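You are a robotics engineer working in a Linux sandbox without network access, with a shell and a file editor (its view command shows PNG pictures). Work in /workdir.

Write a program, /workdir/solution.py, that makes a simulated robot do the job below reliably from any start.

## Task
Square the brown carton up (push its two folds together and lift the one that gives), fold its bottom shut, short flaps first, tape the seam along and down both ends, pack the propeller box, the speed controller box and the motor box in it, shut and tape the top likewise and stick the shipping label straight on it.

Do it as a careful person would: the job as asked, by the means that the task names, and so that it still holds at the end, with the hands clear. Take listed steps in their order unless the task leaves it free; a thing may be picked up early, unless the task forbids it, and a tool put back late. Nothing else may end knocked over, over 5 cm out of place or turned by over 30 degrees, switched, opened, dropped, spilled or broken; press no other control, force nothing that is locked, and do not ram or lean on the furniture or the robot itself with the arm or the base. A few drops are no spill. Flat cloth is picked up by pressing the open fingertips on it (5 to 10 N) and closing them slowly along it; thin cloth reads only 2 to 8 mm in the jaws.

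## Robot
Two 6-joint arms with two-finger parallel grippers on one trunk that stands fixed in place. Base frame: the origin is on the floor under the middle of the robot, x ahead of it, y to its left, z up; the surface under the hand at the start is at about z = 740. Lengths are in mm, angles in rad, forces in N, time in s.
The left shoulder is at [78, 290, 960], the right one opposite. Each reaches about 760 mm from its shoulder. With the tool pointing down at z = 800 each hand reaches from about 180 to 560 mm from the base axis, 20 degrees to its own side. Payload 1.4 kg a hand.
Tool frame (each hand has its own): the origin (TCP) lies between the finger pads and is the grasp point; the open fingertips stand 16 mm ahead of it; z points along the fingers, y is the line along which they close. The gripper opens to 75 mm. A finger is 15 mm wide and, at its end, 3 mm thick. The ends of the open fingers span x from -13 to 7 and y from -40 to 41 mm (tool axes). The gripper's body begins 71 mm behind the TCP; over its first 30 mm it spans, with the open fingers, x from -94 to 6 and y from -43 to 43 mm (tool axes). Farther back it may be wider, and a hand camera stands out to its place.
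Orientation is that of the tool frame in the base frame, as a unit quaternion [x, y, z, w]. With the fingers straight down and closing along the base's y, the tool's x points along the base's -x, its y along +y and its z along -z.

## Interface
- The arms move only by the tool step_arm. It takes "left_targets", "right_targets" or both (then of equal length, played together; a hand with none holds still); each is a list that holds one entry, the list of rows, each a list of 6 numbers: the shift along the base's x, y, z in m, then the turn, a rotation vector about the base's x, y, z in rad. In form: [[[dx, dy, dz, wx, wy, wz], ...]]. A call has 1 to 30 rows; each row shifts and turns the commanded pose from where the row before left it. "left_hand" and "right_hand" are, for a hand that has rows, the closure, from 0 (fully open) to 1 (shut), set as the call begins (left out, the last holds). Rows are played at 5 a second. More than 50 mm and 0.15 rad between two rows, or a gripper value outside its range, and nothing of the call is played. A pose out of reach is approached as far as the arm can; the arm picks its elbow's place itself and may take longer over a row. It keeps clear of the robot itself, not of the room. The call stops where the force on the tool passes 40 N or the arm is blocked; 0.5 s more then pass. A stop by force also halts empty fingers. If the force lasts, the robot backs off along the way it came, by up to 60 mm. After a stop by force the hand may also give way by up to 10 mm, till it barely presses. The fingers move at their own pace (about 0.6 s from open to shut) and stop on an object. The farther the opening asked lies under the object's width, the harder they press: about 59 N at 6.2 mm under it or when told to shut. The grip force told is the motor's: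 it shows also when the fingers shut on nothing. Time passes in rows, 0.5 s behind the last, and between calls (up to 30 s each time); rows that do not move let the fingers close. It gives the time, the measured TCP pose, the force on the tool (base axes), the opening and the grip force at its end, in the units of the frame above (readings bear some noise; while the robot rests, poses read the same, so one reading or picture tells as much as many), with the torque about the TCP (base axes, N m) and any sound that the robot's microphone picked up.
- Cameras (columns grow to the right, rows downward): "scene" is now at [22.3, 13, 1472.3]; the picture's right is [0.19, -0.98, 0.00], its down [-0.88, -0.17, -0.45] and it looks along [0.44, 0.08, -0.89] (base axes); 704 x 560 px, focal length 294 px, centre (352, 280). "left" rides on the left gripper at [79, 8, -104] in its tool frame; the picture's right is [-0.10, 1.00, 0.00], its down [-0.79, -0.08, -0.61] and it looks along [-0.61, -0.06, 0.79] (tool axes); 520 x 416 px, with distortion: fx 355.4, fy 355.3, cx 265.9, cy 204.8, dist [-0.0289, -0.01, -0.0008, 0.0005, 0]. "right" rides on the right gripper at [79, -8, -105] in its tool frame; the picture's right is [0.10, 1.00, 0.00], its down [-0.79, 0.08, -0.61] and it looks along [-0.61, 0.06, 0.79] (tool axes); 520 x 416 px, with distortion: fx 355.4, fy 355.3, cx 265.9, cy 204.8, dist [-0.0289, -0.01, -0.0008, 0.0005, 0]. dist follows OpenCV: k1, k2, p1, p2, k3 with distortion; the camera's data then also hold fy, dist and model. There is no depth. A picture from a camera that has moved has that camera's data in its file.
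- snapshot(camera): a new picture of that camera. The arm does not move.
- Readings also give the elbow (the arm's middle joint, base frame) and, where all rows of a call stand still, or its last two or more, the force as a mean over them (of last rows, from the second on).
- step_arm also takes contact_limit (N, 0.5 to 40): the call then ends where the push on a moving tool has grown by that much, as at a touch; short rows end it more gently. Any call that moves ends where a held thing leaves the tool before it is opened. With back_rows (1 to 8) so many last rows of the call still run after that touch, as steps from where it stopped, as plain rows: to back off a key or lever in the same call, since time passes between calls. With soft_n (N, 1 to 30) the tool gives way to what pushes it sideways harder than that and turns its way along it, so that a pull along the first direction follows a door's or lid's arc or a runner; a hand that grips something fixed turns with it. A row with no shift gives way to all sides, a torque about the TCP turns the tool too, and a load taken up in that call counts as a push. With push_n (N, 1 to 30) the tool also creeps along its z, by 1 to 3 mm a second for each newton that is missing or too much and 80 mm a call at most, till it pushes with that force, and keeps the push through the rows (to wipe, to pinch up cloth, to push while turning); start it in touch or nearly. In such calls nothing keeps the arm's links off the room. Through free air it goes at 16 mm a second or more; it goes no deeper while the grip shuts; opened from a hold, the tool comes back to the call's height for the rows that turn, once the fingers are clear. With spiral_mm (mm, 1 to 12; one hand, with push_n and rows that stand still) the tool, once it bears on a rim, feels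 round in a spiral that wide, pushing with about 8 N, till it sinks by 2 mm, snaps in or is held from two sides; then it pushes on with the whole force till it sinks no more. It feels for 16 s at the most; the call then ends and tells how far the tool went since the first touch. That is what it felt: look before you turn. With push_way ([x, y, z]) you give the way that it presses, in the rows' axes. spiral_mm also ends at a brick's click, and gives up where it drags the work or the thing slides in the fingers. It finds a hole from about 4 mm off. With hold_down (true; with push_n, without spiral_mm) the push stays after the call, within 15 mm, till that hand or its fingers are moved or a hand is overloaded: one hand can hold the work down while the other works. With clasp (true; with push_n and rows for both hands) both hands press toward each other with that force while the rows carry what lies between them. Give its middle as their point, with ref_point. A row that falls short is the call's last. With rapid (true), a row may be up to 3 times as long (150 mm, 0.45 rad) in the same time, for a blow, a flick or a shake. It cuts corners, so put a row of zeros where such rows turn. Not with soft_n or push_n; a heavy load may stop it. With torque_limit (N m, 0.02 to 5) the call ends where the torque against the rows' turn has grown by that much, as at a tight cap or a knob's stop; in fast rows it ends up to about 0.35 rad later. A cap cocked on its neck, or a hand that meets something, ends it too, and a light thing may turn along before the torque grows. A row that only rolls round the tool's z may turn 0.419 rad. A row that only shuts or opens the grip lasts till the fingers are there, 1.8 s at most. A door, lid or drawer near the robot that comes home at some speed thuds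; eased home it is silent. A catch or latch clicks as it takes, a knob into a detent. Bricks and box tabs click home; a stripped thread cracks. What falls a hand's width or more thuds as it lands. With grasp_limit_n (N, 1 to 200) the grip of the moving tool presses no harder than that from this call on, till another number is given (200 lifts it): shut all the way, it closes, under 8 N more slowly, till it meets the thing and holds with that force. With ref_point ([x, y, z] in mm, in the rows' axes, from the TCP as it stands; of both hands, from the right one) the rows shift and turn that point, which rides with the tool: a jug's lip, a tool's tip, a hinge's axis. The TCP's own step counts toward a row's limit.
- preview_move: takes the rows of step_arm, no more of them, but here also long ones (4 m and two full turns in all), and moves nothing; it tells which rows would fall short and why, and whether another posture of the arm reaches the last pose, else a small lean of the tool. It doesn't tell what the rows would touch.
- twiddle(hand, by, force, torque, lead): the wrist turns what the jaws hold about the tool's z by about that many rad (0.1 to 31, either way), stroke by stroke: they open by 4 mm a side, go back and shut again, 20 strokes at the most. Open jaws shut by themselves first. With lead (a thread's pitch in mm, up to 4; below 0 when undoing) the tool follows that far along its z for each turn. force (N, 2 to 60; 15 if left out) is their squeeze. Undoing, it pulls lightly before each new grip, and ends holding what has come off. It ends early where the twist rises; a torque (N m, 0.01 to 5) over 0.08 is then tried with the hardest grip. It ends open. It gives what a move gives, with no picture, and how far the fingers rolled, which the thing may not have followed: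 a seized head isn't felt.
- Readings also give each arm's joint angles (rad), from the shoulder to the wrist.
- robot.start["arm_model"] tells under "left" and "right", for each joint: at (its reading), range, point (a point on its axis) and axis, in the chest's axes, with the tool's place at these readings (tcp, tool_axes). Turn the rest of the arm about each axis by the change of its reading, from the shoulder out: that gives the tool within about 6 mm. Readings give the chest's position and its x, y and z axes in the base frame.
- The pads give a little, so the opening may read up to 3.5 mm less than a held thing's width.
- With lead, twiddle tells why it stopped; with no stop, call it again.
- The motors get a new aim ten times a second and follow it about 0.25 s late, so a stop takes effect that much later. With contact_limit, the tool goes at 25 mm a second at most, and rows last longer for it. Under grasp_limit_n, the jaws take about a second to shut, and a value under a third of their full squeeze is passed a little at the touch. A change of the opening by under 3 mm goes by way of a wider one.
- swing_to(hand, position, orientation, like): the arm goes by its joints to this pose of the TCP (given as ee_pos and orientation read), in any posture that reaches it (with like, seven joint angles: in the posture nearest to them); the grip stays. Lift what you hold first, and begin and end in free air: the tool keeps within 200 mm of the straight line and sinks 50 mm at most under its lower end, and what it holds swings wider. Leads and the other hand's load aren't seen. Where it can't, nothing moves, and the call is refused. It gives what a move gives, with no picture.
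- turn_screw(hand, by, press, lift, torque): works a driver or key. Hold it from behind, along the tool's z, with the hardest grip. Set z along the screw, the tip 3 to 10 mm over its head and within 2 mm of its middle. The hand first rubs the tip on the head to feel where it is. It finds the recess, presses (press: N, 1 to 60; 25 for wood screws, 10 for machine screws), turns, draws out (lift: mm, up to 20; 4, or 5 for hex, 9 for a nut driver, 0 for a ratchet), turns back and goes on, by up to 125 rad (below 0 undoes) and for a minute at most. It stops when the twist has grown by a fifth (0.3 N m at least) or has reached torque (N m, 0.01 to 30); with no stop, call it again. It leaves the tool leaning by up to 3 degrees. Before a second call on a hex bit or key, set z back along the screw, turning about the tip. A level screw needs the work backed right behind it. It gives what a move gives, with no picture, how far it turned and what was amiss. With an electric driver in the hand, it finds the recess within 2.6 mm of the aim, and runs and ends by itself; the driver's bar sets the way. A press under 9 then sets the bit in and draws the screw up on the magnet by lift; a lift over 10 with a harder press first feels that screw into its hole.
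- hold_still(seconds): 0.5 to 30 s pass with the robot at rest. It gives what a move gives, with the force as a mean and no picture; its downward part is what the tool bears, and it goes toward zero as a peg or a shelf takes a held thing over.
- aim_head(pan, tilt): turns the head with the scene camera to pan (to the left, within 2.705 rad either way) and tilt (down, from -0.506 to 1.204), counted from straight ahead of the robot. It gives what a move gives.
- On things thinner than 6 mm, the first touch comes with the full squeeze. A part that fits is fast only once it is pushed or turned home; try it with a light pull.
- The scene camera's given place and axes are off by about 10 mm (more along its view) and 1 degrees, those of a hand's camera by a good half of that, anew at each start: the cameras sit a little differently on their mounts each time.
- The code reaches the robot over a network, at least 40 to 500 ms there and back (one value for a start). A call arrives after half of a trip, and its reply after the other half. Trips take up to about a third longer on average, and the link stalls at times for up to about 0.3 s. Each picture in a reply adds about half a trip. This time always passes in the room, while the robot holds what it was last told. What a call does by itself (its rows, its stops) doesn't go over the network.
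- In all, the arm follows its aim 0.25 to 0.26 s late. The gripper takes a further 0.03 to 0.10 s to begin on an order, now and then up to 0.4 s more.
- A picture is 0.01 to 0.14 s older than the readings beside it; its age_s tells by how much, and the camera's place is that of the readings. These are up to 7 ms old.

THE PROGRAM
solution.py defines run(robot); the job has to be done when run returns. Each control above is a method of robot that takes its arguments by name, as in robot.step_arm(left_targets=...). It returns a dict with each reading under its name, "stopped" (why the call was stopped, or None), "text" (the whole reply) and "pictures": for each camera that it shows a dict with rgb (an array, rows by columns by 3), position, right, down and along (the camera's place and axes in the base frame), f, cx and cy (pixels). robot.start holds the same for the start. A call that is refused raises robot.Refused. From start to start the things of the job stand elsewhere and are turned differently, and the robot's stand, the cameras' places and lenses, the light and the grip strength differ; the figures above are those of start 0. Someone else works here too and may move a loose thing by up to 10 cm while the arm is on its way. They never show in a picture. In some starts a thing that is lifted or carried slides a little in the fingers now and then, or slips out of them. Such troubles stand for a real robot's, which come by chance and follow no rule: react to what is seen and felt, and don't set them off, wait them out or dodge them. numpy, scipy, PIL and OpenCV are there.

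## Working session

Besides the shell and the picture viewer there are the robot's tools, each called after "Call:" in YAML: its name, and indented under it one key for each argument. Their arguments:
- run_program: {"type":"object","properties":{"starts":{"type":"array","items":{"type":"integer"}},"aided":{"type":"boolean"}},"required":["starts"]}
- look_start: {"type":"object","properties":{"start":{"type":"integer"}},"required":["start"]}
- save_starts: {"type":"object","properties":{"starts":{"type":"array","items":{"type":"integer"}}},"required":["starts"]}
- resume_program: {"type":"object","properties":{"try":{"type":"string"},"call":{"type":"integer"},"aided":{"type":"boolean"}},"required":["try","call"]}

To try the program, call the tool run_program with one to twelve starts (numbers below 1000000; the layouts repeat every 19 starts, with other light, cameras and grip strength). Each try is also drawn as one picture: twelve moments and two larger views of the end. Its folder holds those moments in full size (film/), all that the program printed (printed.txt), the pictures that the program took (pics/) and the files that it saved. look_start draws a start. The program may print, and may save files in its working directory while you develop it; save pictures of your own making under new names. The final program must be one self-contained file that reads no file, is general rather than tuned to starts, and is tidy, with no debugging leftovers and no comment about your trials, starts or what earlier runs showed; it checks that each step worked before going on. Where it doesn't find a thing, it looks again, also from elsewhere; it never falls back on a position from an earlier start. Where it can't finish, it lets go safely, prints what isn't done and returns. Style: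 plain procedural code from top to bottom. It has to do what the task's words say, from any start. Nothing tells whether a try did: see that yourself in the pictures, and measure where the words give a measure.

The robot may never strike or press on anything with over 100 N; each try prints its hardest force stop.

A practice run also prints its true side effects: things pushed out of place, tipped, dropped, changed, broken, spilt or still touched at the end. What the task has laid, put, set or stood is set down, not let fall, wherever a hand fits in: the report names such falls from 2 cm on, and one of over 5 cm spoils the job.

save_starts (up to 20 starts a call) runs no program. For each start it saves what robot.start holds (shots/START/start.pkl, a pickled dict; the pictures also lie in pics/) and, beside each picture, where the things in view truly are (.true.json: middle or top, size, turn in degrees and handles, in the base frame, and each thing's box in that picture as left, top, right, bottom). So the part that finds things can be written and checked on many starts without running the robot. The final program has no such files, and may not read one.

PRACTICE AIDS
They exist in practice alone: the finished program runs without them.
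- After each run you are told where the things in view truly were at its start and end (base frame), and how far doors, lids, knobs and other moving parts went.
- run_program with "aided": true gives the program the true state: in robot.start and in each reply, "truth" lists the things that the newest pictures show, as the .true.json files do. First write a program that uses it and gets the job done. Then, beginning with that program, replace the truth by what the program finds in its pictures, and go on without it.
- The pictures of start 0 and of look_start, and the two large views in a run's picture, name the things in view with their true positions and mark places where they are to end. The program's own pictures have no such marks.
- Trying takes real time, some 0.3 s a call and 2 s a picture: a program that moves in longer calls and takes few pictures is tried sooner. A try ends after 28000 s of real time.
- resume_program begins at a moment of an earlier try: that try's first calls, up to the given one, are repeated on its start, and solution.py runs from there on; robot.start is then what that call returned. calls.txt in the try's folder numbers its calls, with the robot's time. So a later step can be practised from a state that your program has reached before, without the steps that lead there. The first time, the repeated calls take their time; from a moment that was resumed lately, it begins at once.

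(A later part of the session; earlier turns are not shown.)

```bash
cd /workdir && f=runs/064_start124/out.txt; n=$(grep -n PRINT $f | head -1 | cut -d: -f1); sed -n "$((n-52)),$((n+50))p" $f | grep -v "FIND\|park\|ease max" | cut -c1-175
```

```text
 197  482 approach r [ 354. -280.  874.] e [-3.1 -2.1 -2.2] [-0.   0.2 -0.2] F [ 0.3  2.1 -1.8] w0
 197  482 approach l [353.  -6. 874.] e [-0.3 -1.3 -3.2] [ 0.1  0.1 -0.2] F [-0.3  1.3  1.6] w0
 199  484 work l [353. -22. 859.] e [-2.1  0.4 -5.4] [0.2 0.5 0.2] F [-0.4  1.3  1.6] w0
 199  484 work r [ 354. -264.  859.] e [-3.1 -0.3 -1. ] [ 0.2  0.3 -0.1] F [ 0.3  1.1 -1.1] w0
 200  485 settle l [353. -22. 859.] e [ 1.1 -0.  -2.2] [ 0.  -0.   0.2] F [-0.4  0.3  0.5] w0
 200  485 settle r [ 354. -264.  859.] e [0.4 1.9 0.2] [ 0.2  0.2 -0.2] F [-0.3 -1.2  1. ] w0
 201  486 work l [353. -32. 859.] e [ 0.6 -1.   0.8] [-0.3 -0.4 -0.3] F [-0.1 -0.8 -0. ] w0
 201  486 work r [ 353. -254.  859.] e [0.1 0.5 0.2] [ 0.2 -0.   0.1] F [-0.   0.8 -0. ] w0
 202  488 work l [353. -32. 859.] e [ 0.3 -0.6 -0.2] [ 0.1 -0.2 -0.2] F [-0.  -4.1  0.5] w0
 202  488 work r [ 353. -254.  859.] e [-0.  -0.4 -0.9] [-0.5 -0.1 -0. ] F [-0.2  3.8  1.3] w0
 203  493 work l [ 376. -139.  859.] e [ 0.4  0.4 -0.1] [-0.1 -0.2 -0.7] F [ 0.1 -5.1 -0.6] w0
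 203  493 work r [ 384. -361.  859.] e [ 1.5  1.4 -0.6] [ 0.1 -0.4  0.4] F [-0.5  3.5  1. ] w0
 204  494 work l [ 376. -129.  859.] e [-0.4 -0.4  2.1] [-0.1 -0.  -0. ] F [ 0.2 -0.1 -0.3] w0
 204  494 work r [ 384. -371.  859.] e [ 0.7  1.8 -0.2] [0.  0.1 0.5] F [-0.  -1.4  1.4] w0
 205  496 work l [ 375. -113.  874.] e [ 0.8 -1.4  2.6] [-0.2 -0.2 -0. ] F [ 0.1 -0.1 -0.3] w0
 205  496 work r [ 385. -387.  874.] e [ 0.5  0.3 -0.7] [-0.1  0.3  0.4] F [ 0.2 -0.8  1. ] w0
 207    SEEN T1 [ 380.9 -247.4    3. ] wall 87 flaps [-2 86  0 86  3  0  0  2] q 0.6034310715673861
        TRUE T1 [ 372.5 -247.3    3. ] wall 88 flaps [-1 87 -1 88  1  0  1  2] known 11111110 res 0.9 err [ 8.4 -0.1  0. ]
      << arrange [None]
 208  506 approach l [301. -93. 972.] e [-0.6  1.1 -3.6] [0.3 0.4 0.1] F [-0.1 -0.1  0.1] w34
 210  508 work l [ 304. -156.  957.] e [-1.1  2.1 -5.1] [0.7 0.1 0. ] F [-0.1  0.3  0.5] w34
 211  510 bend_long_fl l [ 304. -156.  957.] e [-1.1  1.7 -5.1] [0.6 0.4 0.1] F [-0.1  0.4  0.4] w2
 212  512 work l [ 304. -156.  957.] e [ 0.3  0.6 -2.9] [ 0.2 -0.1  0.2] F [-0.4  0.9 -6.7] w2
 213  514 work l [ 315. -155.  956.] e [ 0.7  1.2 -3.6] [ 0.3 -0.8 -0.3] F [-0.3 -0.1 -7. ] w2
 214  516 work l [ 325. -155.  952.] e [-0.1  0.6 -3.5] [ 0.3 -1.3 -0.5] F [-0.2  0.6 -6.5] w2
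 215  518 work l [ 334. -154.  947.] e [-0.   0.9 -3.2] [ 0.1 -0.5 -0.3] F [-0.1 -0.1 -7. ] w2
 216  520 work l [ 341. -154.  940.] e [ 0.1  1.1 -3.4] [-0.  -0.6 -0.4] F [-0.1 -0.6 -7.1] w2
 217  522 work l [ 347. -154.  932.] e [-0.8  1.  -3. ] [-0.1 -0.4 -0.5] F [ 0.1 -0.5 -7.2] w2
 218  524 work l [ 352. -154.  922.] e [ 0.1  1.3 -2.9] [ 0.  -0.2 -0.3] F [-0.  -0.6 -7. ] w2
 220  531 work l [ 339. -154.  943.] e [ 0.7  0.4 -4.7] [ 0.3  0.8 -0.1] F [-0.1 -0.6 -0.7] w2
 221  533 bend_long_fl l [ 339. -154.  943.] e [-1.3  0.7 -8. ] [0.7 0.9 0.2] F [-0.1  0.5 -0. ] w24
 222  535 work l [346. -91. 954.] e [ 1.3  0.5 -2.1] [0.2 0.3 0.3] F [-0.2 -0.3  0.2] w24
 224    SEEN T1 [ 384.  -248.2    3.5] wall 88 flaps [39 86  0 86  2  0  0  2] q 0.6046860187562856
        TRUE T1 [ 376.  -248.3    3.3] wall 88 flaps [40 87 -1 88  0  0  1  2] known 11111110 res 0.9 err [8.  0.1 0.2]
 224  >> arrange long_folding
      << arrange [None]
 225  546 approach l [446. -92. 972.] e [-3.3  0.6 -5.7] [ 0.5  0.3 -0.1] F [-0.1  0.7  0.6] w34
 227  548 work l [ 450. -154.  957.] e [-1.7  1.2 -4.8] [0.5 0.3 0. ] F [-0.1  0.3  0.5] w34
 228  550 bend_long_fl l [ 450. -154.  957.] e [-0.5  1.1 -4. ] [0.5 0.1 0.3] F [-0.4  0.6  0.6] w2
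 229  552 work l [ 450. -154.  957.] e [ 1.6  0.9 -2.7] [ 0.2 -0.3  0.4] F [-0.6  0.4 -6.8] w2
 230  554 work l [ 440. -155.  956.] e [ 1.6  1.  -2.1] [-0.   0.8  0.9] F [-0.5  0.2 -7. ] w2
 231  556 work l [ 430. -156.  952.] e [ 2.2  1.2 -1.2] [-0.1  1.2  1. ] F [-0.3 -0.2 -7.1] w2
 232  558 work l [ 421. -156.  947.] e [ 1.8  0.8 -1. ] [-0.2  0.7  0.8] F [-0.7  0.6 -6.9] w2
      !! stopped in row 7 (left hand): the arm was blocked; the commanded pose is now the measured one
 233  560 work l [ 413. -157.  940.] e [ 2.   2.3 -3.1] [0.2 0.7 0.7] F [-3.2  5.6  2.2] w2
PRINT fold the long bottom flaps: stopped in row 7 (left hand): the arm was blocked; the commanded pose is now the measured one
 233  >> withdraw
 234  562 withdraw l [ 415. -154.  937.] e [ 2.5 -0.4  4.4] [-0.6 -1.1  0.7] F [-2.   2.8  0.4] w26
 235  564 withdraw l [ 402. -107.  966.] e [-0.1 -0.9 -2.5] [ 0.3 -0.1  0.4] F [-2.4  4.1  1.5] w26
 236  566 withdraw r [ 293. -436.  998.] e [-1.1 -0.5 -1.1] [-0.4  0.3 -0.6] F [-0.1 -0.   0.8] w26
 237  568 withdraw r [ 281. -429. 1066.] e [-1.6 -1.3  0.6] [-0.5  0.1 -0.8] F [ 0.3  0.4 -0.4] w26
 241    SEEN T1 [ 401.5 -217.3   21.7] wall 89 flaps [40 86 22 86  3  0  0  2] q 0.6026135294066902
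        TRUE T1 [ 393.9 -216.5   21.5] wall 90 flaps [40 87 21 88  1  0  1  2] known 11111110 res 1.2 err [ 7.7 -0.8  0.2]
 241  >> arrange long_folding
      << arrange [None]
 242  581 approach l [388. -57. 968.] e [-2.  -0.7 -2.4] [ 0.4  0.4 -0.2] F [-0.4  1.3  0.9] w34
 244  584 work l [ 417. -113.  953.] e [ 0.6  0.5 -1.7] [ 0.2 -0.  -0. ] F [-0.3  0.1  0.2] w34
 245  585 bend_long_fl l [ 417. -113.  953.] e [ 1.4  0.7 -1.2] [ 0.1 -0.   0.3] F [-0.7  0.5  0.4] w2
      !! stopped in row 5 (left hand): the arm was blocked; the commanded pose is now the measured one
 246  588 work l [ 417. -113.  953.] e [ 1.6  1.  -1.4] [ 0.2 -0.1  0.4] F [-4.3  6.3  3.9] w2
PRINT fold the long bottom flaps: stopped in row 5 (left hand): the arm was blocked; the commanded pose is now the measured one
 246  >> withdraw
 247  589 withdraw l [ 419. -112.  952.] e [-1.5 -0.4 -2.8] [0.5 0.3 0. ] F [-0.8  1.6  1.1] w26
 248  591 withdraw l [396. -69. 983.] e [-2.  -0.8 -4.7] [ 0.5  0.4 -0.2] F [-1.2  2.3  1.2] w26
 249  593 withdraw r [ 292. -436.  997.] e [ 0.5  0.6 -0.5] [ 0.1  0.1 -0.2] F [-0.2 -0.3  0.4] w36
 250  595 withdraw r [ 282. -429. 1066.] e [ 0.4 -0.8 -1.3] [ 0.   0.4 -0.2] F [0.  0.1 1. ] w36
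 254    SEEN T1 [ 401.  -217.5   21.9] wall 89 flaps [40 86 23 86  3  0  0  2] q 0.6009275727389587
        TRUE T1 [ 393.5 -216.7   21.8] wall 90 flaps [40 87 22 88  2  0  1  2] known 11111110 res 0.6 err [ 7.5 -0.8  0.2]
 254  >> arrange long_folding
      << arrange [None]
 255  607 approach l [387. -57. 967.] e [-2.5  0.1 -3.6] [ 0.4  0.5 -0. ] F [-0.4  1.4  0.9] w34
 257  610 work l [ 416. -113.  953.] e [-2.   0.8 -4.8] [0.2 0.2 0. ] F [-0.6  1.1  0.4] w34
 258  612 bend_long_fl l [ 416. -113.  953.] e [-0.3  1.2 -3.8] [0.2 0.  0.5] F [-1.4  1.9  0.8] w2
      !! stopped in row 5 (left hand): the arm was blocked; the commanded pose is now the measured one
 259  614 work l [ 416. -113.  953.] e [ 0.5  1.9 -3.8] [ 0.2 -0.   0.6] F [-4.4  6.5  4. ] w2
PRINT fold the long bottom flaps: stopped in row 5 (left hand): the arm was blocked; the commanded pose is now the measured one
 259  >> withdraw
 260  615 withdraw l [ 416. -112.  949.] e [-0.4 -0.7 -3.3] [0.3 0.3 0. ] F [-1.4  2.1  1.2] w26
 261  617 withdraw l [394. -69. 980.] e [-1.7 -2.3 -3.6] [ 0.1  0.5 -0. ] F [-2.4  4.2  2. ] w26
 262  619 withdraw r [ 293. -433.  997.] e [ 0.5  1.4 -0.5] [ 0.2 -0.2  0.5] F [-0.3 -0.4  0.4] w46
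 263  621 withdraw r [ 282. -427. 1066.] e [-0.2  1.7 -0. ] [ 0.2 -0.2  0.6] F [-0.2 -0.4  0.1] w46
 267    SEEN T1 [ 400.  -218.1   22.4] wall 88 flaps [40 86 22 86  3  0  0  2] q 0.6049192665219569
        TRUE T1 [ 392.9 -217.3   22.1] wall 89 flaps [40 87 22 88  2  0  1  2] known 11111110 res 0.8 err [ 7.1 -0.8  0.2]
 267  >> arrange long_folding
      << arrange [None]
```

```bash
cd /workdir && wc -l src/*.py && cat src/a_geometry.py src/b_things.py
```

```text
   131 src/a_geometry.py
   107 src/b_things.py
   176 src/c_arms.py
   249 src/d_motion.py
   282 src/e_vision.py
   125 src/f_finding.py
    95 src/g_looking.py
   104 src/h_planning.py
   255 src/i_handling.py
   412 src/j_carton.py
   420 src/k_taping.py
   110 src/z_run.py
  2466 total
"""Sets up, packs, tapes and labels the brown carton with two arms.

The carton is squared lying on its side, stood on its head to have its bottom shut and taped,
turned upright, packed, shut, taped and labelled. Lengths are in mm, forces in N, joint angles
in rad and all other angles in degrees.
"""
from collections import namedtuple
from types import SimpleNamespace

import cv2
import numpy as np
from numpy.linalg import norm
from scipy.optimize import least_squares
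from scipy.spatial.transform import Rotation

DEG = np.pi / 180
ZERO = np.zeros(3)
AHEAD, LEFT, UP = np.eye(3)
TABLE = 740.0

# What is known as the job goes on: the robot, its last readings, and where the things are.
world = SimpleNamespace()


class Trouble(Exception):
    """A step did not go as it should."""


# ------------------------------------------------------------------ geometry

def spin(axis, angle):
    """Rotation matrices about a base axis, for angles in rad of any shape."""
    i, j = (axis + 1) % 3, (axis + 2) % 3
    R = np.zeros(np.shape(angle) + (3, 3))
    R[..., axis, axis] = 1
    R[..., i, i] = R[..., j, j] = np.cos(angle)
    R[..., j, i] = np.sin(angle)
    R[..., i, j] = -R[..., j, i]
    return R


def Rx(angle):
    return spin(0, angle * DEG)


def Ry(angle):
    return spin(1, angle * DEG)


def Rz(angle):
    return spin(2, angle * DEG)


def sin(angle):
    return np.sin(angle * DEG)


def cos(angle):
    return np.cos(angle * DEG)


def wrap(angle, period=360):
    return (angle + period / 2) % period - period / 2


def rotvec(R):
    return Rotation.from_matrix(R).as_rotvec()


def rotmat(w):
    return Rotation.from_rotvec(w).as_matrix()


def apply(R, v):
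    return (R @ np.asarray(v, float)[..., None])[..., 0]


def inverse(R):
    return np.swapaxes(R, -1, -2)


def unit(v):
    return v / norm(v, axis=-1, keepdims=True)


def grid(*axes):
    return np.stack(np.meshgrid(*axes, indexing='ij'), -1).reshape(-1, len(axes)).astype(float)


CUBE = grid((0, 1), (0, 1), (0, 1))


def slab(corner, a, b, c):
    """The eight corners of a box, from one corner and its three edges."""
    return np.asarray(corner, float) + CUBE @ np.array([a, b, c], float)


def block(xs, ys, zs):
    return grid(xs, ys, zs)


def disc(centre, radius, zs):
    angles = np.arange(0, 360, 15)
    return np.array([(centre[0] + radius * cos(a), centre[1] + radius * sin(a), z)
                     for z in zs for a in angles])


def at_place(points, place):
    """Points moved from a thing's own frame to its place (x, y, yaw) on the table."""
    place = np.asarray(place, float)
    return apply(Rz(place[..., 2]), points) + place * [1, 1, 0]


def from_place(points, place):
    """Points on the table, in the own frame of a thing at a place."""
    return apply(Rz(-place[..., 2]), points - place * [1, 1, 0])


def gaps(spheres, solids):
    """The least distance of each sphere (..., 4) from the boxes (n, 8, 3)."""
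    edges = solids[:, [4, 2, 1]] - solids[:, :1]
    axes = unit(edges)
    local = (spheres[..., :3] @ axes.reshape(-1, 3).T).reshape(spheres.shape[:-1] + (-1, 3))
    d = np.abs(local - apply(axes, solids.mean(1))) - norm(edges, axis=2) / 2
    return (norm(np.maximum(d, 0), axis=-1) + np.minimum(d.max(-1), 0)).min(-1) - spheres[..., 3]


def sphere_gap(a, b):
    """The least distance between two sets of spheres."""
    d = norm(a[..., :, None, :3] - b[..., None, :, :3], axis=-1)
    return (d - a[..., :, None, 3] - b[..., None, :, 3]).min((-1, -2))


# ------------------------------------------------------------------ the things

LENGTH, WIDTH, CARD, FLAP = 210.0, 140.0, 3.6, 70.7
HINGE = (48.0, 44.0, 48.0, 44.0)   # half the height of the front, right, back and left wall
FLAT, INVERTED, LYING, UPRIGHT = range(4)   # quarter turns away from the robot

# wall: the angle between a long and a short wall. flaps: bottom four, then top four; 90 is shut.
Carton = namedtuple('Carton', 'place turns wall flaps')

BOXES = {'propeller box': (140.0, 44.0, 28.0),
         'speed controller box': (78.0, 50.0, 26.0),
         'motor box': (56.0, 56.0, 42.0)}
BOX_COLOURS = dict(zip(BOXES, ('orange', 'green', 'blue')))
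BOX_MASS, BOX_SQUEEZE = 0.08, 20

# The tape gun in its own frame, as it lies on its side with the handle behind.
GUN_HEIGHT = TABLE + 29
GUN_ROLLER = np.array([143.0, -50.0, 0.0])
GUN_HANDLE, GUN_MASS, GUN_MIDDLE = 23.0, 0.45, np.array([20.0, 0.0, 0.0])
GUN_SOLIDS = np.array([block((-152, -16), (-28, -5), (-29, 16)),
                       block((-16, 94), (-46, 64), (-29, 25)),
                       block((94, 155), (-62, -10), (-29, 25))])
GUN_SPHERES = np.array([(39 + 30 * cos(a), 9 + 30 * sin(a), 0, 30) for a in range(0, 360, 60)]
                       + [(143, -50, z, 14) for z in (-14, 14)]
                       + [(110, -30, z, 18) for z in (-10, 10)]
                       + [(x, -16.5, 0, 17) for x in range(-140, -20, 25)], float)

# The feeder in its own frame, with the label standing out toward the robot.
FEEDER = block((-53, 57), (-59, 59), (TABLE, TABLE + 75))
LABEL_END = np.array([-83.0, 0.0, TABLE + 75])
LABEL = block((-83, 17), (-30, 30), (TABLE + 75, TABLE + 75.2))

# The leaflet leans back from the middle of its lower edge.
LEAFLET_SLOPE = np.array([0.589, 0.0, 0.808])
LEAFLET = slab((0, -210, TABLE), 328 * LEAFLET_SLOPE, 420 * LEFT, (8.1, 0, -5.9))
DRAWINGS = [slab(TABLE * UP + (up - 27) * LEAFLET_SLOPE + (left - width / 2) * LEFT,
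                 54 * LEAFLET_SLOPE, width * LEFT, ZERO)
            for left, up, width in ((-102, 44, 100), (100, 47, 80), (150, 133, 62), (49, 135, 78),
                                    (-53, 127, 64), (150, 215, 54), (47, 222, 54), (-55, 226, 48),
                                    (-157, 227, 60))]

# The robot's own base plate, body and camera post, and the side wall of the room.
FIXTURES = np.array([block((-70, 156), (-403, 403), (875, 893)),
                     block((-70, 150), (-450, 450), (TABLE, 840)),
                     block((-60, 20), (-40, 40), (890, 1500)),
                     block((-300, 900), (520, 540), (0, 1600))])
GUARDED = block((-70, 161), (-460, 460), (TABLE, 852))[None]   # the robot takes no aim in here
TABLE_TOP = block((150, 1000), (-950, 550), (TABLE - 40, TABLE))[None]


def carton_slabs(carton):
    """The carton's four walls and eight flaps as it rests on the table."""
    side = WIDTH * np.array([0, -cos(carton.wall), sin(carton.wall)])
    corners = np.cumsum([LENGTH / 2 * LEFT - side / 2, -LENGTH * LEFT, side, LENGTH * LEFT, -side], 0)
    slabs = np.zeros((12, 8, 3))
    for k in range(4):
        start, run = corners[k], corners[k + 1] - corners[k]
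        along = unit(run)
        out = np.array([0, -along[2], along[1]])
        slabs[k] = slab(start - HINGE[k] * AHEAD, run, 2 * HINGE[k] * AHEAD, CARD * out)
        for index, end in ((k, -AHEAD), (k + 4, AHEAD)):
            angle = carton.flaps[index]
            face = out * cos(angle) + end * sin(angle)
            slabs[4 + index] = slab(start + CARD * along + HINGE[k] * end + CARD / 2 * (out - face),
                                    run - 2 * CARD * along, FLAP * (end * cos(angle) - out * sin(angle)),
                                    CARD * face)
    slabs = slabs @ Ry(90 * carton.turns).T
    slabs[..., 2] += TABLE - slabs[..., 2].min()
    return at_place(slabs, carton.place)


def with_flaps(carton, indices, angle):
    flaps = np.array(carton.flaps, float)
    flaps[list(indices)] = angle
    return carton._replace(flaps=flaps)


def box_solid(name, place):
    length, width, height = BOXES[name]
    return at_place(block((-length / 2, length / 2), (-width / 2, width / 2),
                          (TABLE, TABLE + height)), place)


def solids_of(name, place):
    if name in BOXES:
        return box_solid(name, place)[None]
    if name == 'tape gun':
        return at_place(GUN_SOLIDS + GUN_HEIGHT * UP, place)
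    if name == 'label feeder':
        return at_place(np.array([FEEDER, LABEL]), place)
    return at_place(LEAFLET[None], place)


def obstacles(*without):
    """Everything that stands on the table, and the fixtures, as boxes."""
    solids = [FIXTURES] + [solids_of(name, place) for name, place in world.places.items()
                           if name not in without]
    if world.carton and 'carton' not in without:
        solids += [carton_slabs(carton) for carton in [world.carton] + world.maybe]
    return np.concatenate(solids)


def loose_things():
    """The things on the table that may be put aside."""
    return [name for name in (*BOXES, 'tape gun') if name in world.places]
```

```bash
cd /workdir && cat src/c_arms.py src/d_motion.py
```

```text
# ------------------------------------------------------------------ the arms

HANDS = ('left', 'right')
OTHER = {'left': 'right', 'right': 'left'}
SIDE = {'left': -1, 'right': 1}
SHOULDER = {hand: np.array([60.0, -300.0 * SIDE[hand], 960.0]) for hand in HANDS}
UPPER_ARM, FOREARM, ELBOW_BEND, WRIST = 264.0, 252.2, 0.2402, 74.0
TOOL = np.array([44.0, 0.0, 166.3])
LOWEST = np.array([-2.583, -1.535, 0.035, -1.535, 0.035, -2.059])
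HIGHEST = np.array([3.019, 2.059, 3.054, 1.535, 3.106, 2.059])
STIFFNESS = np.array([80.0, 80.0, 80.0, 10.0, 10.0, 10.0])   # N m per rad
BACKLASH = np.array([.12, .05, .03, .04, .05, .04]) * DEG
FRICTION = np.array([.28, .2, .35, .66, .73, .56]) * DEG + BACKLASH   # the lag that it causes
LOAD_FRICTION = np.array([0, .12, .09, 0, 0, 0]) * DEG   # more of that lag for each N m
MOST_TRIM = np.array([1, 1.5, 1.5, 3, 3, 3]) * DEG
DOWN = np.diag([-1.0, 1.0, -1.0])
TIP = np.array([-0.5, 0.0, 16.0])
HEEL = np.array([-8.0, 0.0, 16.0])   # the corner of the fingertips that does not slip

# The spread of each arm's errors: joint zeros, give under load, camera mount, shoulder mount.
ARM_ERRORS = np.r_[np.array([1, 1, 1, 2, 1.5, 2]) * DEG, 0, .002, .002, .012, .02, 0,
                   5, 4, 7, [.5 * DEG] * 3, [4] * 3, [DEG] * 3]

# What a hand holds, in the tool's frame.
Cargo = namedtuple('Cargo', 'name width mass middle spheres')
NOTHING = Cargo(None, 0.0, 0.0, ZERO, np.zeros((0, 4)))

# A point of the tool is to be at p with the tool turned to R, pushing with force.
Goal = namedtuple('Goal', 'p R point jaws force cargo squeeze', defaults=(ZERO, 0.0, ZERO, NOTHING, 200))


def tool(yaw, pitch=0, lean=0, roll=0):
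    """Fingers down, then pitched to point toward yaw and leant to point to the left of it."""
    return Rz(yaw) @ Ry(-pitch) @ Rx(lean) @ Rz(roll) @ DOWN


def shifted(goal, by=ZERO, **changes):
    return goal._replace(p=goal.p + by, **changes)


def backed(goal, distance, up=0, **changes):
    return shifted(goal, up * UP - distance * goal.R[:, 2], force=ZERO, **changes)


def placed(goal, place):
    """A goal moved from a thing's own frame to its place, or to many places."""
    R = Rz(place[..., 2])
    return goal._replace(p=at_place(goal.p, place), R=R @ goal.R, force=apply(R, goal.force))


def tip_depth(R, direction):
    """How far the corners of the shut fingertips stand out from their middle in a direction."""
    return np.abs(direction @ R) @ [7.5, 3, 0]


def chain(hand, q):
    """The tool's pose, and a point on each joint's axis with that axis, for joints (..., 6)."""
    s = SIDE[hand]
    base = spin(2, s * q[..., 0])
    link = [(base @ spin(1, a))[..., 2] for a in (q[..., 1], q[..., 1] + q[..., 2] - ELBOW_BEND)]
    wrist = base @ spin(1, q[..., 1:4].sum(-1))
    R = wrist @ spin(0, s * (q[..., 4] - np.pi / 2)) @ spin(2, s * q[..., 5])
    none = 0 * link[0]
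    points = np.cumsum(np.stack([none + SHOULDER[hand], 20 * base[..., 0], UPPER_ARM * link[0],
                                 FOREARM * link[1], WRIST * wrist[..., 2], none], -2), -2)
    axes = np.stack([none + s * UP] + [base[..., 1]] * 3 + [s * wrist[..., 0], s * R[..., 2]], -2)
    return points[..., 5, :] + R @ TOOL, R, points, axes


def joint_margin(q):
    return np.minimum(q - LOWEST, HIGHEST - q).min(-1)


def inverse_chain(hand, p, R):
    """The joints for a pose of the tool, and how far they are from their limits."""
    s = SIDE[hand]
    w = p - R @ TOOL - SHOULDER[hand]
    azimuth = np.arctan2(w[..., 1], w[..., 0])
    M = spin(2, -azimuth) @ R
    pitch = (np.arctan2(M[..., 0, 2], M[..., 2, 2]) + 0.6) % (2 * np.pi) - 0.6
    out = np.hypot(w[..., 0], w[..., 1]) - 20 - WRIST * np.sin(pitch)
    up = w[..., 2] - WRIST * np.cos(pitch)
    span = np.hypot(out, up)
    elbow = np.arccos(np.clip((span ** 2 - UPPER_ARM ** 2 - FOREARM ** 2)
                              / (2 * UPPER_ARM * FOREARM), -1, 1))
    lift = np.arctan2(out, up) - np.arctan2(FOREARM * np.sin(elbow),
                                            UPPER_ARM + FOREARM * np.cos(elbow))
    q = np.stack([s * azimuth, lift, elbow + ELBOW_BEND, pitch - lift - elbow - ELBOW_BEND,
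                  np.pi / 2 - s * np.arcsin(np.clip(M[..., 1, 2], -1, 1)),
                  s * np.arctan2(M[..., 1, 0], M[..., 1, 1])], -1)
    return q, np.minimum(joint_margin(q), (UPPER_ARM + FOREARM - span) / 150)


def torques(links, where, force):
    """The joint torques (N m) of a force that acts at a place."""
    points, axes = links[2:]
    moments = np.cross(where[..., None, :] - points, np.asarray(force)[..., None, :])
    return (moments * axes).sum(-1) / 1000


def outer_torques(links, goal):
    """The joint torques that carry a goal's cargo and push with its force."""
    p, R = links[:2]
    return (torques(links, p + R @ goal.cargo.middle, 9.81 * goal.cargo.mass * UP)
            + torques(links, p + R @ goal.point, goal.force))


def weight_torques(links):
    """The joint torques that carry the arm itself."""
    p, R, points, axes = links
    middles = [points[..., i:i + 2, :].mean(-2) for i in (1, 2, 3, 4)]
    middles.append(points[..., 5, :] + 70 * R[..., 2])
    return sum(torques(links, middle, 9.81 * mass * UP) * (np.arange(6) < i + 2)
               for i, (middle, mass) in enumerate(zip(middles, (1.24, .85, .46, .35, .75))))


def true_pose(hand, q, load, errors):
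    """Where the tool truly is when the joints read q and bear the torques load."""
    p, R = chain(hand, q + errors[:6] - errors[6:12] * load)[:2]
    tilt = rotmat(errors[21:24])
    return apply(tilt, p - SHOULDER[hand]) + SHOULDER[hand] + errors[18:21], tilt @ R


def joint_load(hand, q, goal):
    links = chain(hand, q)
    return weight_torques(links) + outer_torques(links, goal)


def tool_pose(hand, q, goal):
    return true_pose(hand, q, joint_load(hand, q, goal), world.arms[hand].errors)


def solve(hand, goal):
    """The joint readings at which the tool truly meets a goal, and their margin."""
    p = aim_p = goal.p - apply(goal.R, goal.point)
    aim_R = goal.R
    for _ in range(2):
        q = inverse_chain(hand, aim_p, aim_R)[0]
        got_p, got_R = tool_pose(hand, q, goal)
        aim_p, aim_R = aim_p + p - got_p, goal.R @ inverse(got_R) @ aim_R
    return inverse_chain(hand, aim_p, aim_R)


def hand_spheres(hand, jaws):
    """The gripper with its camera as spheres in the tool's frame, the fingertips first."""
    finger = [(-.5, 2, 10, 7), (-5, 4, -8, 11), (-10, 7, -28, 17), (-18, 12, -50, 22),
              (-65, 12, -64, 20)]
    camera = -8 * SIDE[hand]
    return np.array([(x, s * (y + jaws / 2), z, r) for x, y, z, r in finger for s in (1, -1)]
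                    + [(x, y, -82, 26) for x in (-18, -70) for y in (-21, 21)]
                    + [(-44, 0, z, 32) for z in (-110, -140, -170)]
                    + [(x, camera, -126, 8) for x in (0, 20, 40, 60)] + [(86, camera, -113, 19)])


def arm_spheres(hand, q, jaws, cargo=NOTHING):
    """The whole arm as spheres (..., n, 4): gripper, cargo, wrist, forearm and upper arm."""
    p, R, points, axes = chain(hand, q + world.arms[hand].errors[:6])
    points, axes = np.moveaxis(points, -2, 0), np.moveaxis(axes, -2, 0)
    carried = np.vstack([hand_spheres(hand, jaws), cargo.spheres])
    along = (points[3] - points[2]) / FOREARM
    knee = points[2] + 60 * (along * np.sin(ELBOW_BEND) + np.cross(along, axes[2]) * np.cos(ELBOW_BEND))
    rods = [(points[4], points[4] - 65 * SIDE[hand] * axes[4], 3, 36),
            (points[3] - 15 * axes[3], points[3] + 15 * axes[3], 2, 38), (points[3], knee, 7, 40),
            (points[2] - 25 * axes[2], points[2] + 25 * axes[2], 2, 42), (points[2], points[1], 6, 42)]
    centres = np.concatenate([p[..., None, :] + carried[:, :3] @ inverse(R)]
                             + [np.linspace(a, b, n, axis=-2) for a, b, n, r in rods], -2)
    radii = np.concatenate([carried[:, 3]] + [[r] * n for a, b, n, r in rods])
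    return np.concatenate([centres, np.broadcast_to(radii[:, None], centres.shape[:-1] + (1,))], -1)


def clearance(spheres, solids):
    """How far an arm is from the boxes and from its own upper arm."""
    return np.minimum(gaps(spheres[..., :-3, :], solids).min(-1),
                      sphere_gap(spheres[..., :-20, :], spheres[..., -6:, :]) - 10)


# ------------------------------------------------------------------ moving

def readings(hand):
    angles = np.array(world.reply[hand + '_joint angles'], float)[[0, 1, 3, 4, 5, 6]]
    return angles - BACKLASH * world.arms[hand].drift


def opening(hand):
    return world.reply[hand + '_width']


def measured(hand):
    """The hand's last goal, moved to where the hand has really got to."""
    goal = world.arms[hand].goal
    p, R = tool_pose(hand, readings(hand), goal)
    return goal._replace(p=p + R @ goal.point, R=R)


def adopt(hand):
    """Take where the hand is as its goal, with no push."""
    arm = world.arms[hand]
    arm.trim, arm.wanted = np.zeros(6), readings(hand)
    arm.goal = arm.goal._replace(force=ZERO)
    arm.goal = measured(hand)


def spheres_now(hand):
    return arm_spheres(hand, readings(hand), opening(hand), world.arms[hand].goal.cargo)


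def motor_aims(hand, path, goal):
    """Aims for the soft joints that make up for their friction, the cargo and the wanted push."""
    arm = world.arms[hand]
    aims = path + arm.trim + outer_torques(chain(hand, path), goal) / STIFFNESS
    for aim, q, load in zip(aims, path, joint_load(hand, path, goal)):
        arm.drift = np.clip(arm.drift + (q - arm.wanted) / (0.25 * DEG), -1, 1)
        arm.wanted = q
        aim += (FRICTION + LOAD_FRICTION * np.abs(load)) * arm.drift
    return np.clip(aims, LOWEST + 0.01, HIGHEST - 0.01)


def resample(path, counts):
    """Divide each step of a path into so many parts."""
    return np.vstack([path[:1]] + [np.linspace(a, b, n + 1)[1:]
                                   for a, b, n in zip(path, path[1:], counts)])


def rows_of(hand, path):
    p, R = chain(hand, path)[:2]
    return np.c_[np.diff(p, axis=0) / 1000, rotvec(R[1:] @ inverse(R[:-1]))]


def rows_needed(hand, path, step, turn):
    rows = rows_of(hand, path)
    return np.maximum(norm(rows[:, :3], axis=1) * 1000 / step, norm(rows[:, 3:], axis=1) / turn)


def play(paths, goals, rest):
    """Run the arms together through joints and forces (n, 9), to end at their goals."""
    count = max(len(path) for path in paths.values()) + rest
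    aims, grips = {}, {}
    for hand, path in paths.items():
        arm = world.arms[hand]
        path = path[np.minimum(np.arange(count), len(path) - 1)]
        pushing = goals[hand]._replace(force=path[:, 6:])
        aims[hand] = np.vstack([arm.sent, motor_aims(hand, path[:, :6], pushing)])
        if goals[hand].jaws != arm.goal.jaws:
            grips[hand + '_hand'] = float(np.clip(1 - goals[hand].jaws / 75, 0, 1))
            grips['grasp_limit_n'] = min(goals[hand].squeeze for hand in paths)
        arm.goal = goals[hand]
    parts = np.max([rows_needed(hand, aims[hand], 45, 0.135) for hand in aims], 0).astype(int) + 1
    aims = {hand: resample(aims[hand], parts) for hand in aims}
    for first in range(0, parts.sum(), 30):
        targets = {}
        for hand, path in aims.items():
            targets[hand + '_targets'] = [rows_of(hand, path[first:first + 31]).tolist()]
            world.arms[hand].sent = path[first:first + 31][-1]
        world.reply = world.robot.step_arm(**targets, **grips)
        world.heard += (world.reply.get('heard') or '').split(', ')
        grips = {}
        if world.reply['stopped']:
            for hand in HANDS:
                adopt(hand)
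                world.arms[hand].sent = readings(hand)
            raise Trouble(world.reply['stopped'])
        for hand in aims:
            if any(key.startswith(hand + ' hand out of reach') for key in world.reply):
                adopt(hand)
                raise Trouble('the %s hand could not follow its way' % hand)


def move(step=10, turn=6, rest=1, **ways):
    """Move the hands in straight lines, side by side, through a goal or a list of goals each."""
    ways = {hand: way if isinstance(way, list) else [way] for hand, way in ways.items()}
    last = {hand: world.arms[hand].goal for hand in ways}
    paths = {hand: [np.r_[world.arms[hand].wanted, last[hand].force]] for hand in ways}
    for k in range(max(len(way) for way in ways.values())):
        legs, count = {}, 1
        for hand, way in ways.items():
            a, b = last[hand], way[min(k, len(way) - 1)]
            a, w = shifted(a, a.R @ (b.point - a.point)), rotvec(b.R @ a.R.T)
            count = max(count, norm(b.p - a.p) / step, norm(w) / (turn * DEG), norm(b.force - a.force) / 2)
            legs[hand], last[hand] = (a, b, w), b
        t = np.linspace(0, 1, int(np.ceil(count)) + 1)[1:, None]
        for hand, (a, b, w) in legs.items():
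            line = b._replace(p=a.p + t * (b.p - a.p), R=rotmat(t * w) @ a.R,
                              force=a.force + t * (b.force - a.force))
            q, margin = solve(hand, line)
            if margin.min() < -0.04:
                raise Trouble('the %s hand cannot reach there' % hand)
            paths[hand] += list(np.c_[q, line.force])
    paths = {hand: np.array(path) for hand, path in paths.items()}
    swing = np.max([np.abs(np.diff(path[:, :6], axis=0)).max(1) for path in paths.values()], 0)
    parts = (swing / (1.3 * turn * DEG)).astype(int) + 1
    play({hand: resample(path, parts)[1:] for hand, path in paths.items()}, last, rest)


def settle(*hands, within=2.0):
    """Trim the aims of hands that are free until they are truly at their goals."""
    for _ in range(4):
        off = [hand for hand in hands if norm(measured(hand).p - world.arms[hand].goal.p) > within]
        if not off:
            return
        for hand in off:
            arm = world.arms[hand]
            error = arm.wanted - readings(hand)
            error *= np.abs(error) > np.array([.08, .08, .08, .15, .15, .3]) * DEG
            onward = error * arm.drift >= 0.75 * np.abs(error)
            arm.trim = np.clip(arm.trim + np.where(onward, 1, 0.7) * error, -MOST_TRIM, MOST_TRIM)
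            arm.drift = np.where(onward, arm.drift, 0.8 * np.sign(error))
        move(rest=2, **{hand: world.arms[hand].goal for hand in off})


def wait(seconds):
    world.reply = world.robot.hold_still(seconds=seconds)


def grip(hand, jaws, squeeze=200):
    goal = world.arms[hand].goal._replace(jaws=jaws, squeeze=squeeze)
    move(rest=4 if squeeze == 200 else 7, **{hand: goal})


def free_way(hand, start, end, jaws, other, solids):
    """Joints from start to end that keep clear of the boxes and of the other arm's spheres."""
    def room(q):
        spheres = arm_spheres(hand, q, jaws, world.arms[hand].goal.cargo)
        return np.minimum(clearance(spheres, solids), sphere_gap(spheres, other) - 20)

    def line(*stops):
        stops = np.array(stops)
        return resample(stops, (np.abs(np.diff(stops, axis=0)).max(1) / 0.06).astype(int) + 1)

    def is_free(path):
        need = 30
        for q, there in ((start, room_at_ends[0]), (end, room_at_ends[1])):
            need = np.minimum(need, there - 3 + 25 * np.abs(path - q).max(1))
        return (room(path) >= need).all()

    room_at_ends = room(np.array([start, end]))
    if is_free(line(start, end)):
        return line(start, end)
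    raised = np.array([0, -0.15, -0.15, 0.15, 0, 0])
    for spread in (0.5, 1, 1.5, 2, 3, 4):
        vias = np.array([start, end]) + spread * (raised + world.random.normal(0, 0.15, (120, 2, 6)))
        vias += world.random.uniform(0, 0.5, (120, 2, 1)) * np.array([end - start, start - end])
        vias = np.clip(vias, LOWEST + 0.1, HIGHEST - 0.1)
        paths = [line(start, *via, end) for via in vias[room(vias).min(1) > 25]]
        for path in sorted(paths, key=len)[:40]:
            if is_free(path):
                return path
    raise Trouble('the %s arm has no free way' % hand)


def travel(rest=2, **goals):
    """Bring the hands through free air to their goals, together where that is safe."""
    solids = np.concatenate([obstacles(), TABLE_TOP])
    ends, jaws, paths = {}, {}, {}
    for hand, goal in goals.items():
        ends[hand], margin = solve(hand, goal)
        if margin < 0:
            raise Trouble('the %s hand cannot reach there' % hand)
        jaws[hand] = max(goal.jaws, opening(hand))

    def spheres(hand, q):
        return arm_spheres(hand, q, jaws[hand], goals[hand].cargo)

    def follow(paths):
        for hand, path in paths.items():
            arm = world.arms[hand]
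            arm.trim = np.zeros(6)
            pace = 0.7 if arm.goal.cargo.name else 1.0
            rows = np.r_[0, np.cumsum(rows_needed(hand, path, 42 * pace, 0.125 * pace) + 1e-6)]
            t = np.linspace(0, 1, int(rows[-1]) + 3)[1:]
            eased = rows[-1] * np.interp(t, [0, t[0], 1 - t[0], 1], [0, t[0] / 2, 1 - t[0] / 2, 1])
            paths[hand] = np.array([np.interp(eased, rows, joint) for joint in path.T]).T
        count = max(len(path) for path in paths.values())
        return {hand: path[np.minimum(np.arange(count), len(path) - 1)] for hand, path in paths.items()}

    def run(paths):
        play({hand: np.c_[path, np.zeros((len(path), 3))] for hand, path in paths.items()}, goals, rest)

    order = sorted(goals, key=lambda hand: -sphere_gap(spheres(hand, ends[hand]), spheres_now(OTHER[hand])))
    other = spheres_now(OTHER[order[0]])
    for hand in order:
        paths[hand] = free_way(hand, world.arms[hand].wanted, ends[hand], jaws[hand], other, solids)
        other = spheres(hand, ends[hand])
    paths = follow(paths)
    if len(paths) == 2:
        apart = sphere_gap(*[spheres(hand, path) for hand, path in paths.items()])
        if apart.min() < min(50, apart[0] - 3, apart[-1] - 3):
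            for hand in order:
                run({hand: paths[hand]})
            return
    run(paths)


def park(**azimuths):
    """Draw the hands in to their own shoulders, turned outward, for the head to see the table."""
    goals = {}
    for hand, azimuth in (azimuths or {'left': 5, 'right': 30}).items():
        yaw, goal = -SIDE[hand] * azimuth, world.arms[hand].goal
        p = SHOULDER[hand] + Rz(yaw) @ [270, 0, 40]
        if norm(p - goal.p) > 1:
            goals[hand] = goal._replace(p=p, R=tool(yaw, 15), point=ZERO, force=ZERO)
    if goals:
        travel(**goals)


def renew_aim(hand):
    """Tell the robot the hand's aim outright, as steps add up wrongly after a stop."""
    p, R = chain(hand, world.arms[hand].sent)[:2]
    world.reply = world.robot.swing_to(hand=hand, position=p.tolist(),
                                       orientation=Rotation.from_matrix(R).as_quat().tolist(),
                                       like=world.reply[hand + '_joint angles'])


def start_arms(robot):
    world.robot, world.reply, world.heard, world.arms = robot, robot.start, [], {}
    world.random = np.random.default_rng(0)
    for hand in HANDS:
        arm = world.arms[hand] = SimpleNamespace(errors=np.zeros(24), drift=np.zeros(6), failed=[])
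        p, R = chain(hand, readings(hand))[:2]
        camera = robot.start['pictures'][hand]
        axes = np.array([camera[key] for key in ('right', 'down', 'along')], float).T
        arm.goal, arm.mount = Goal(p, R, jaws=75.0), (R.T @ (camera['position'] - p), R.T @ axes)
        arm.sent = readings(hand)
        adopt(hand)
```

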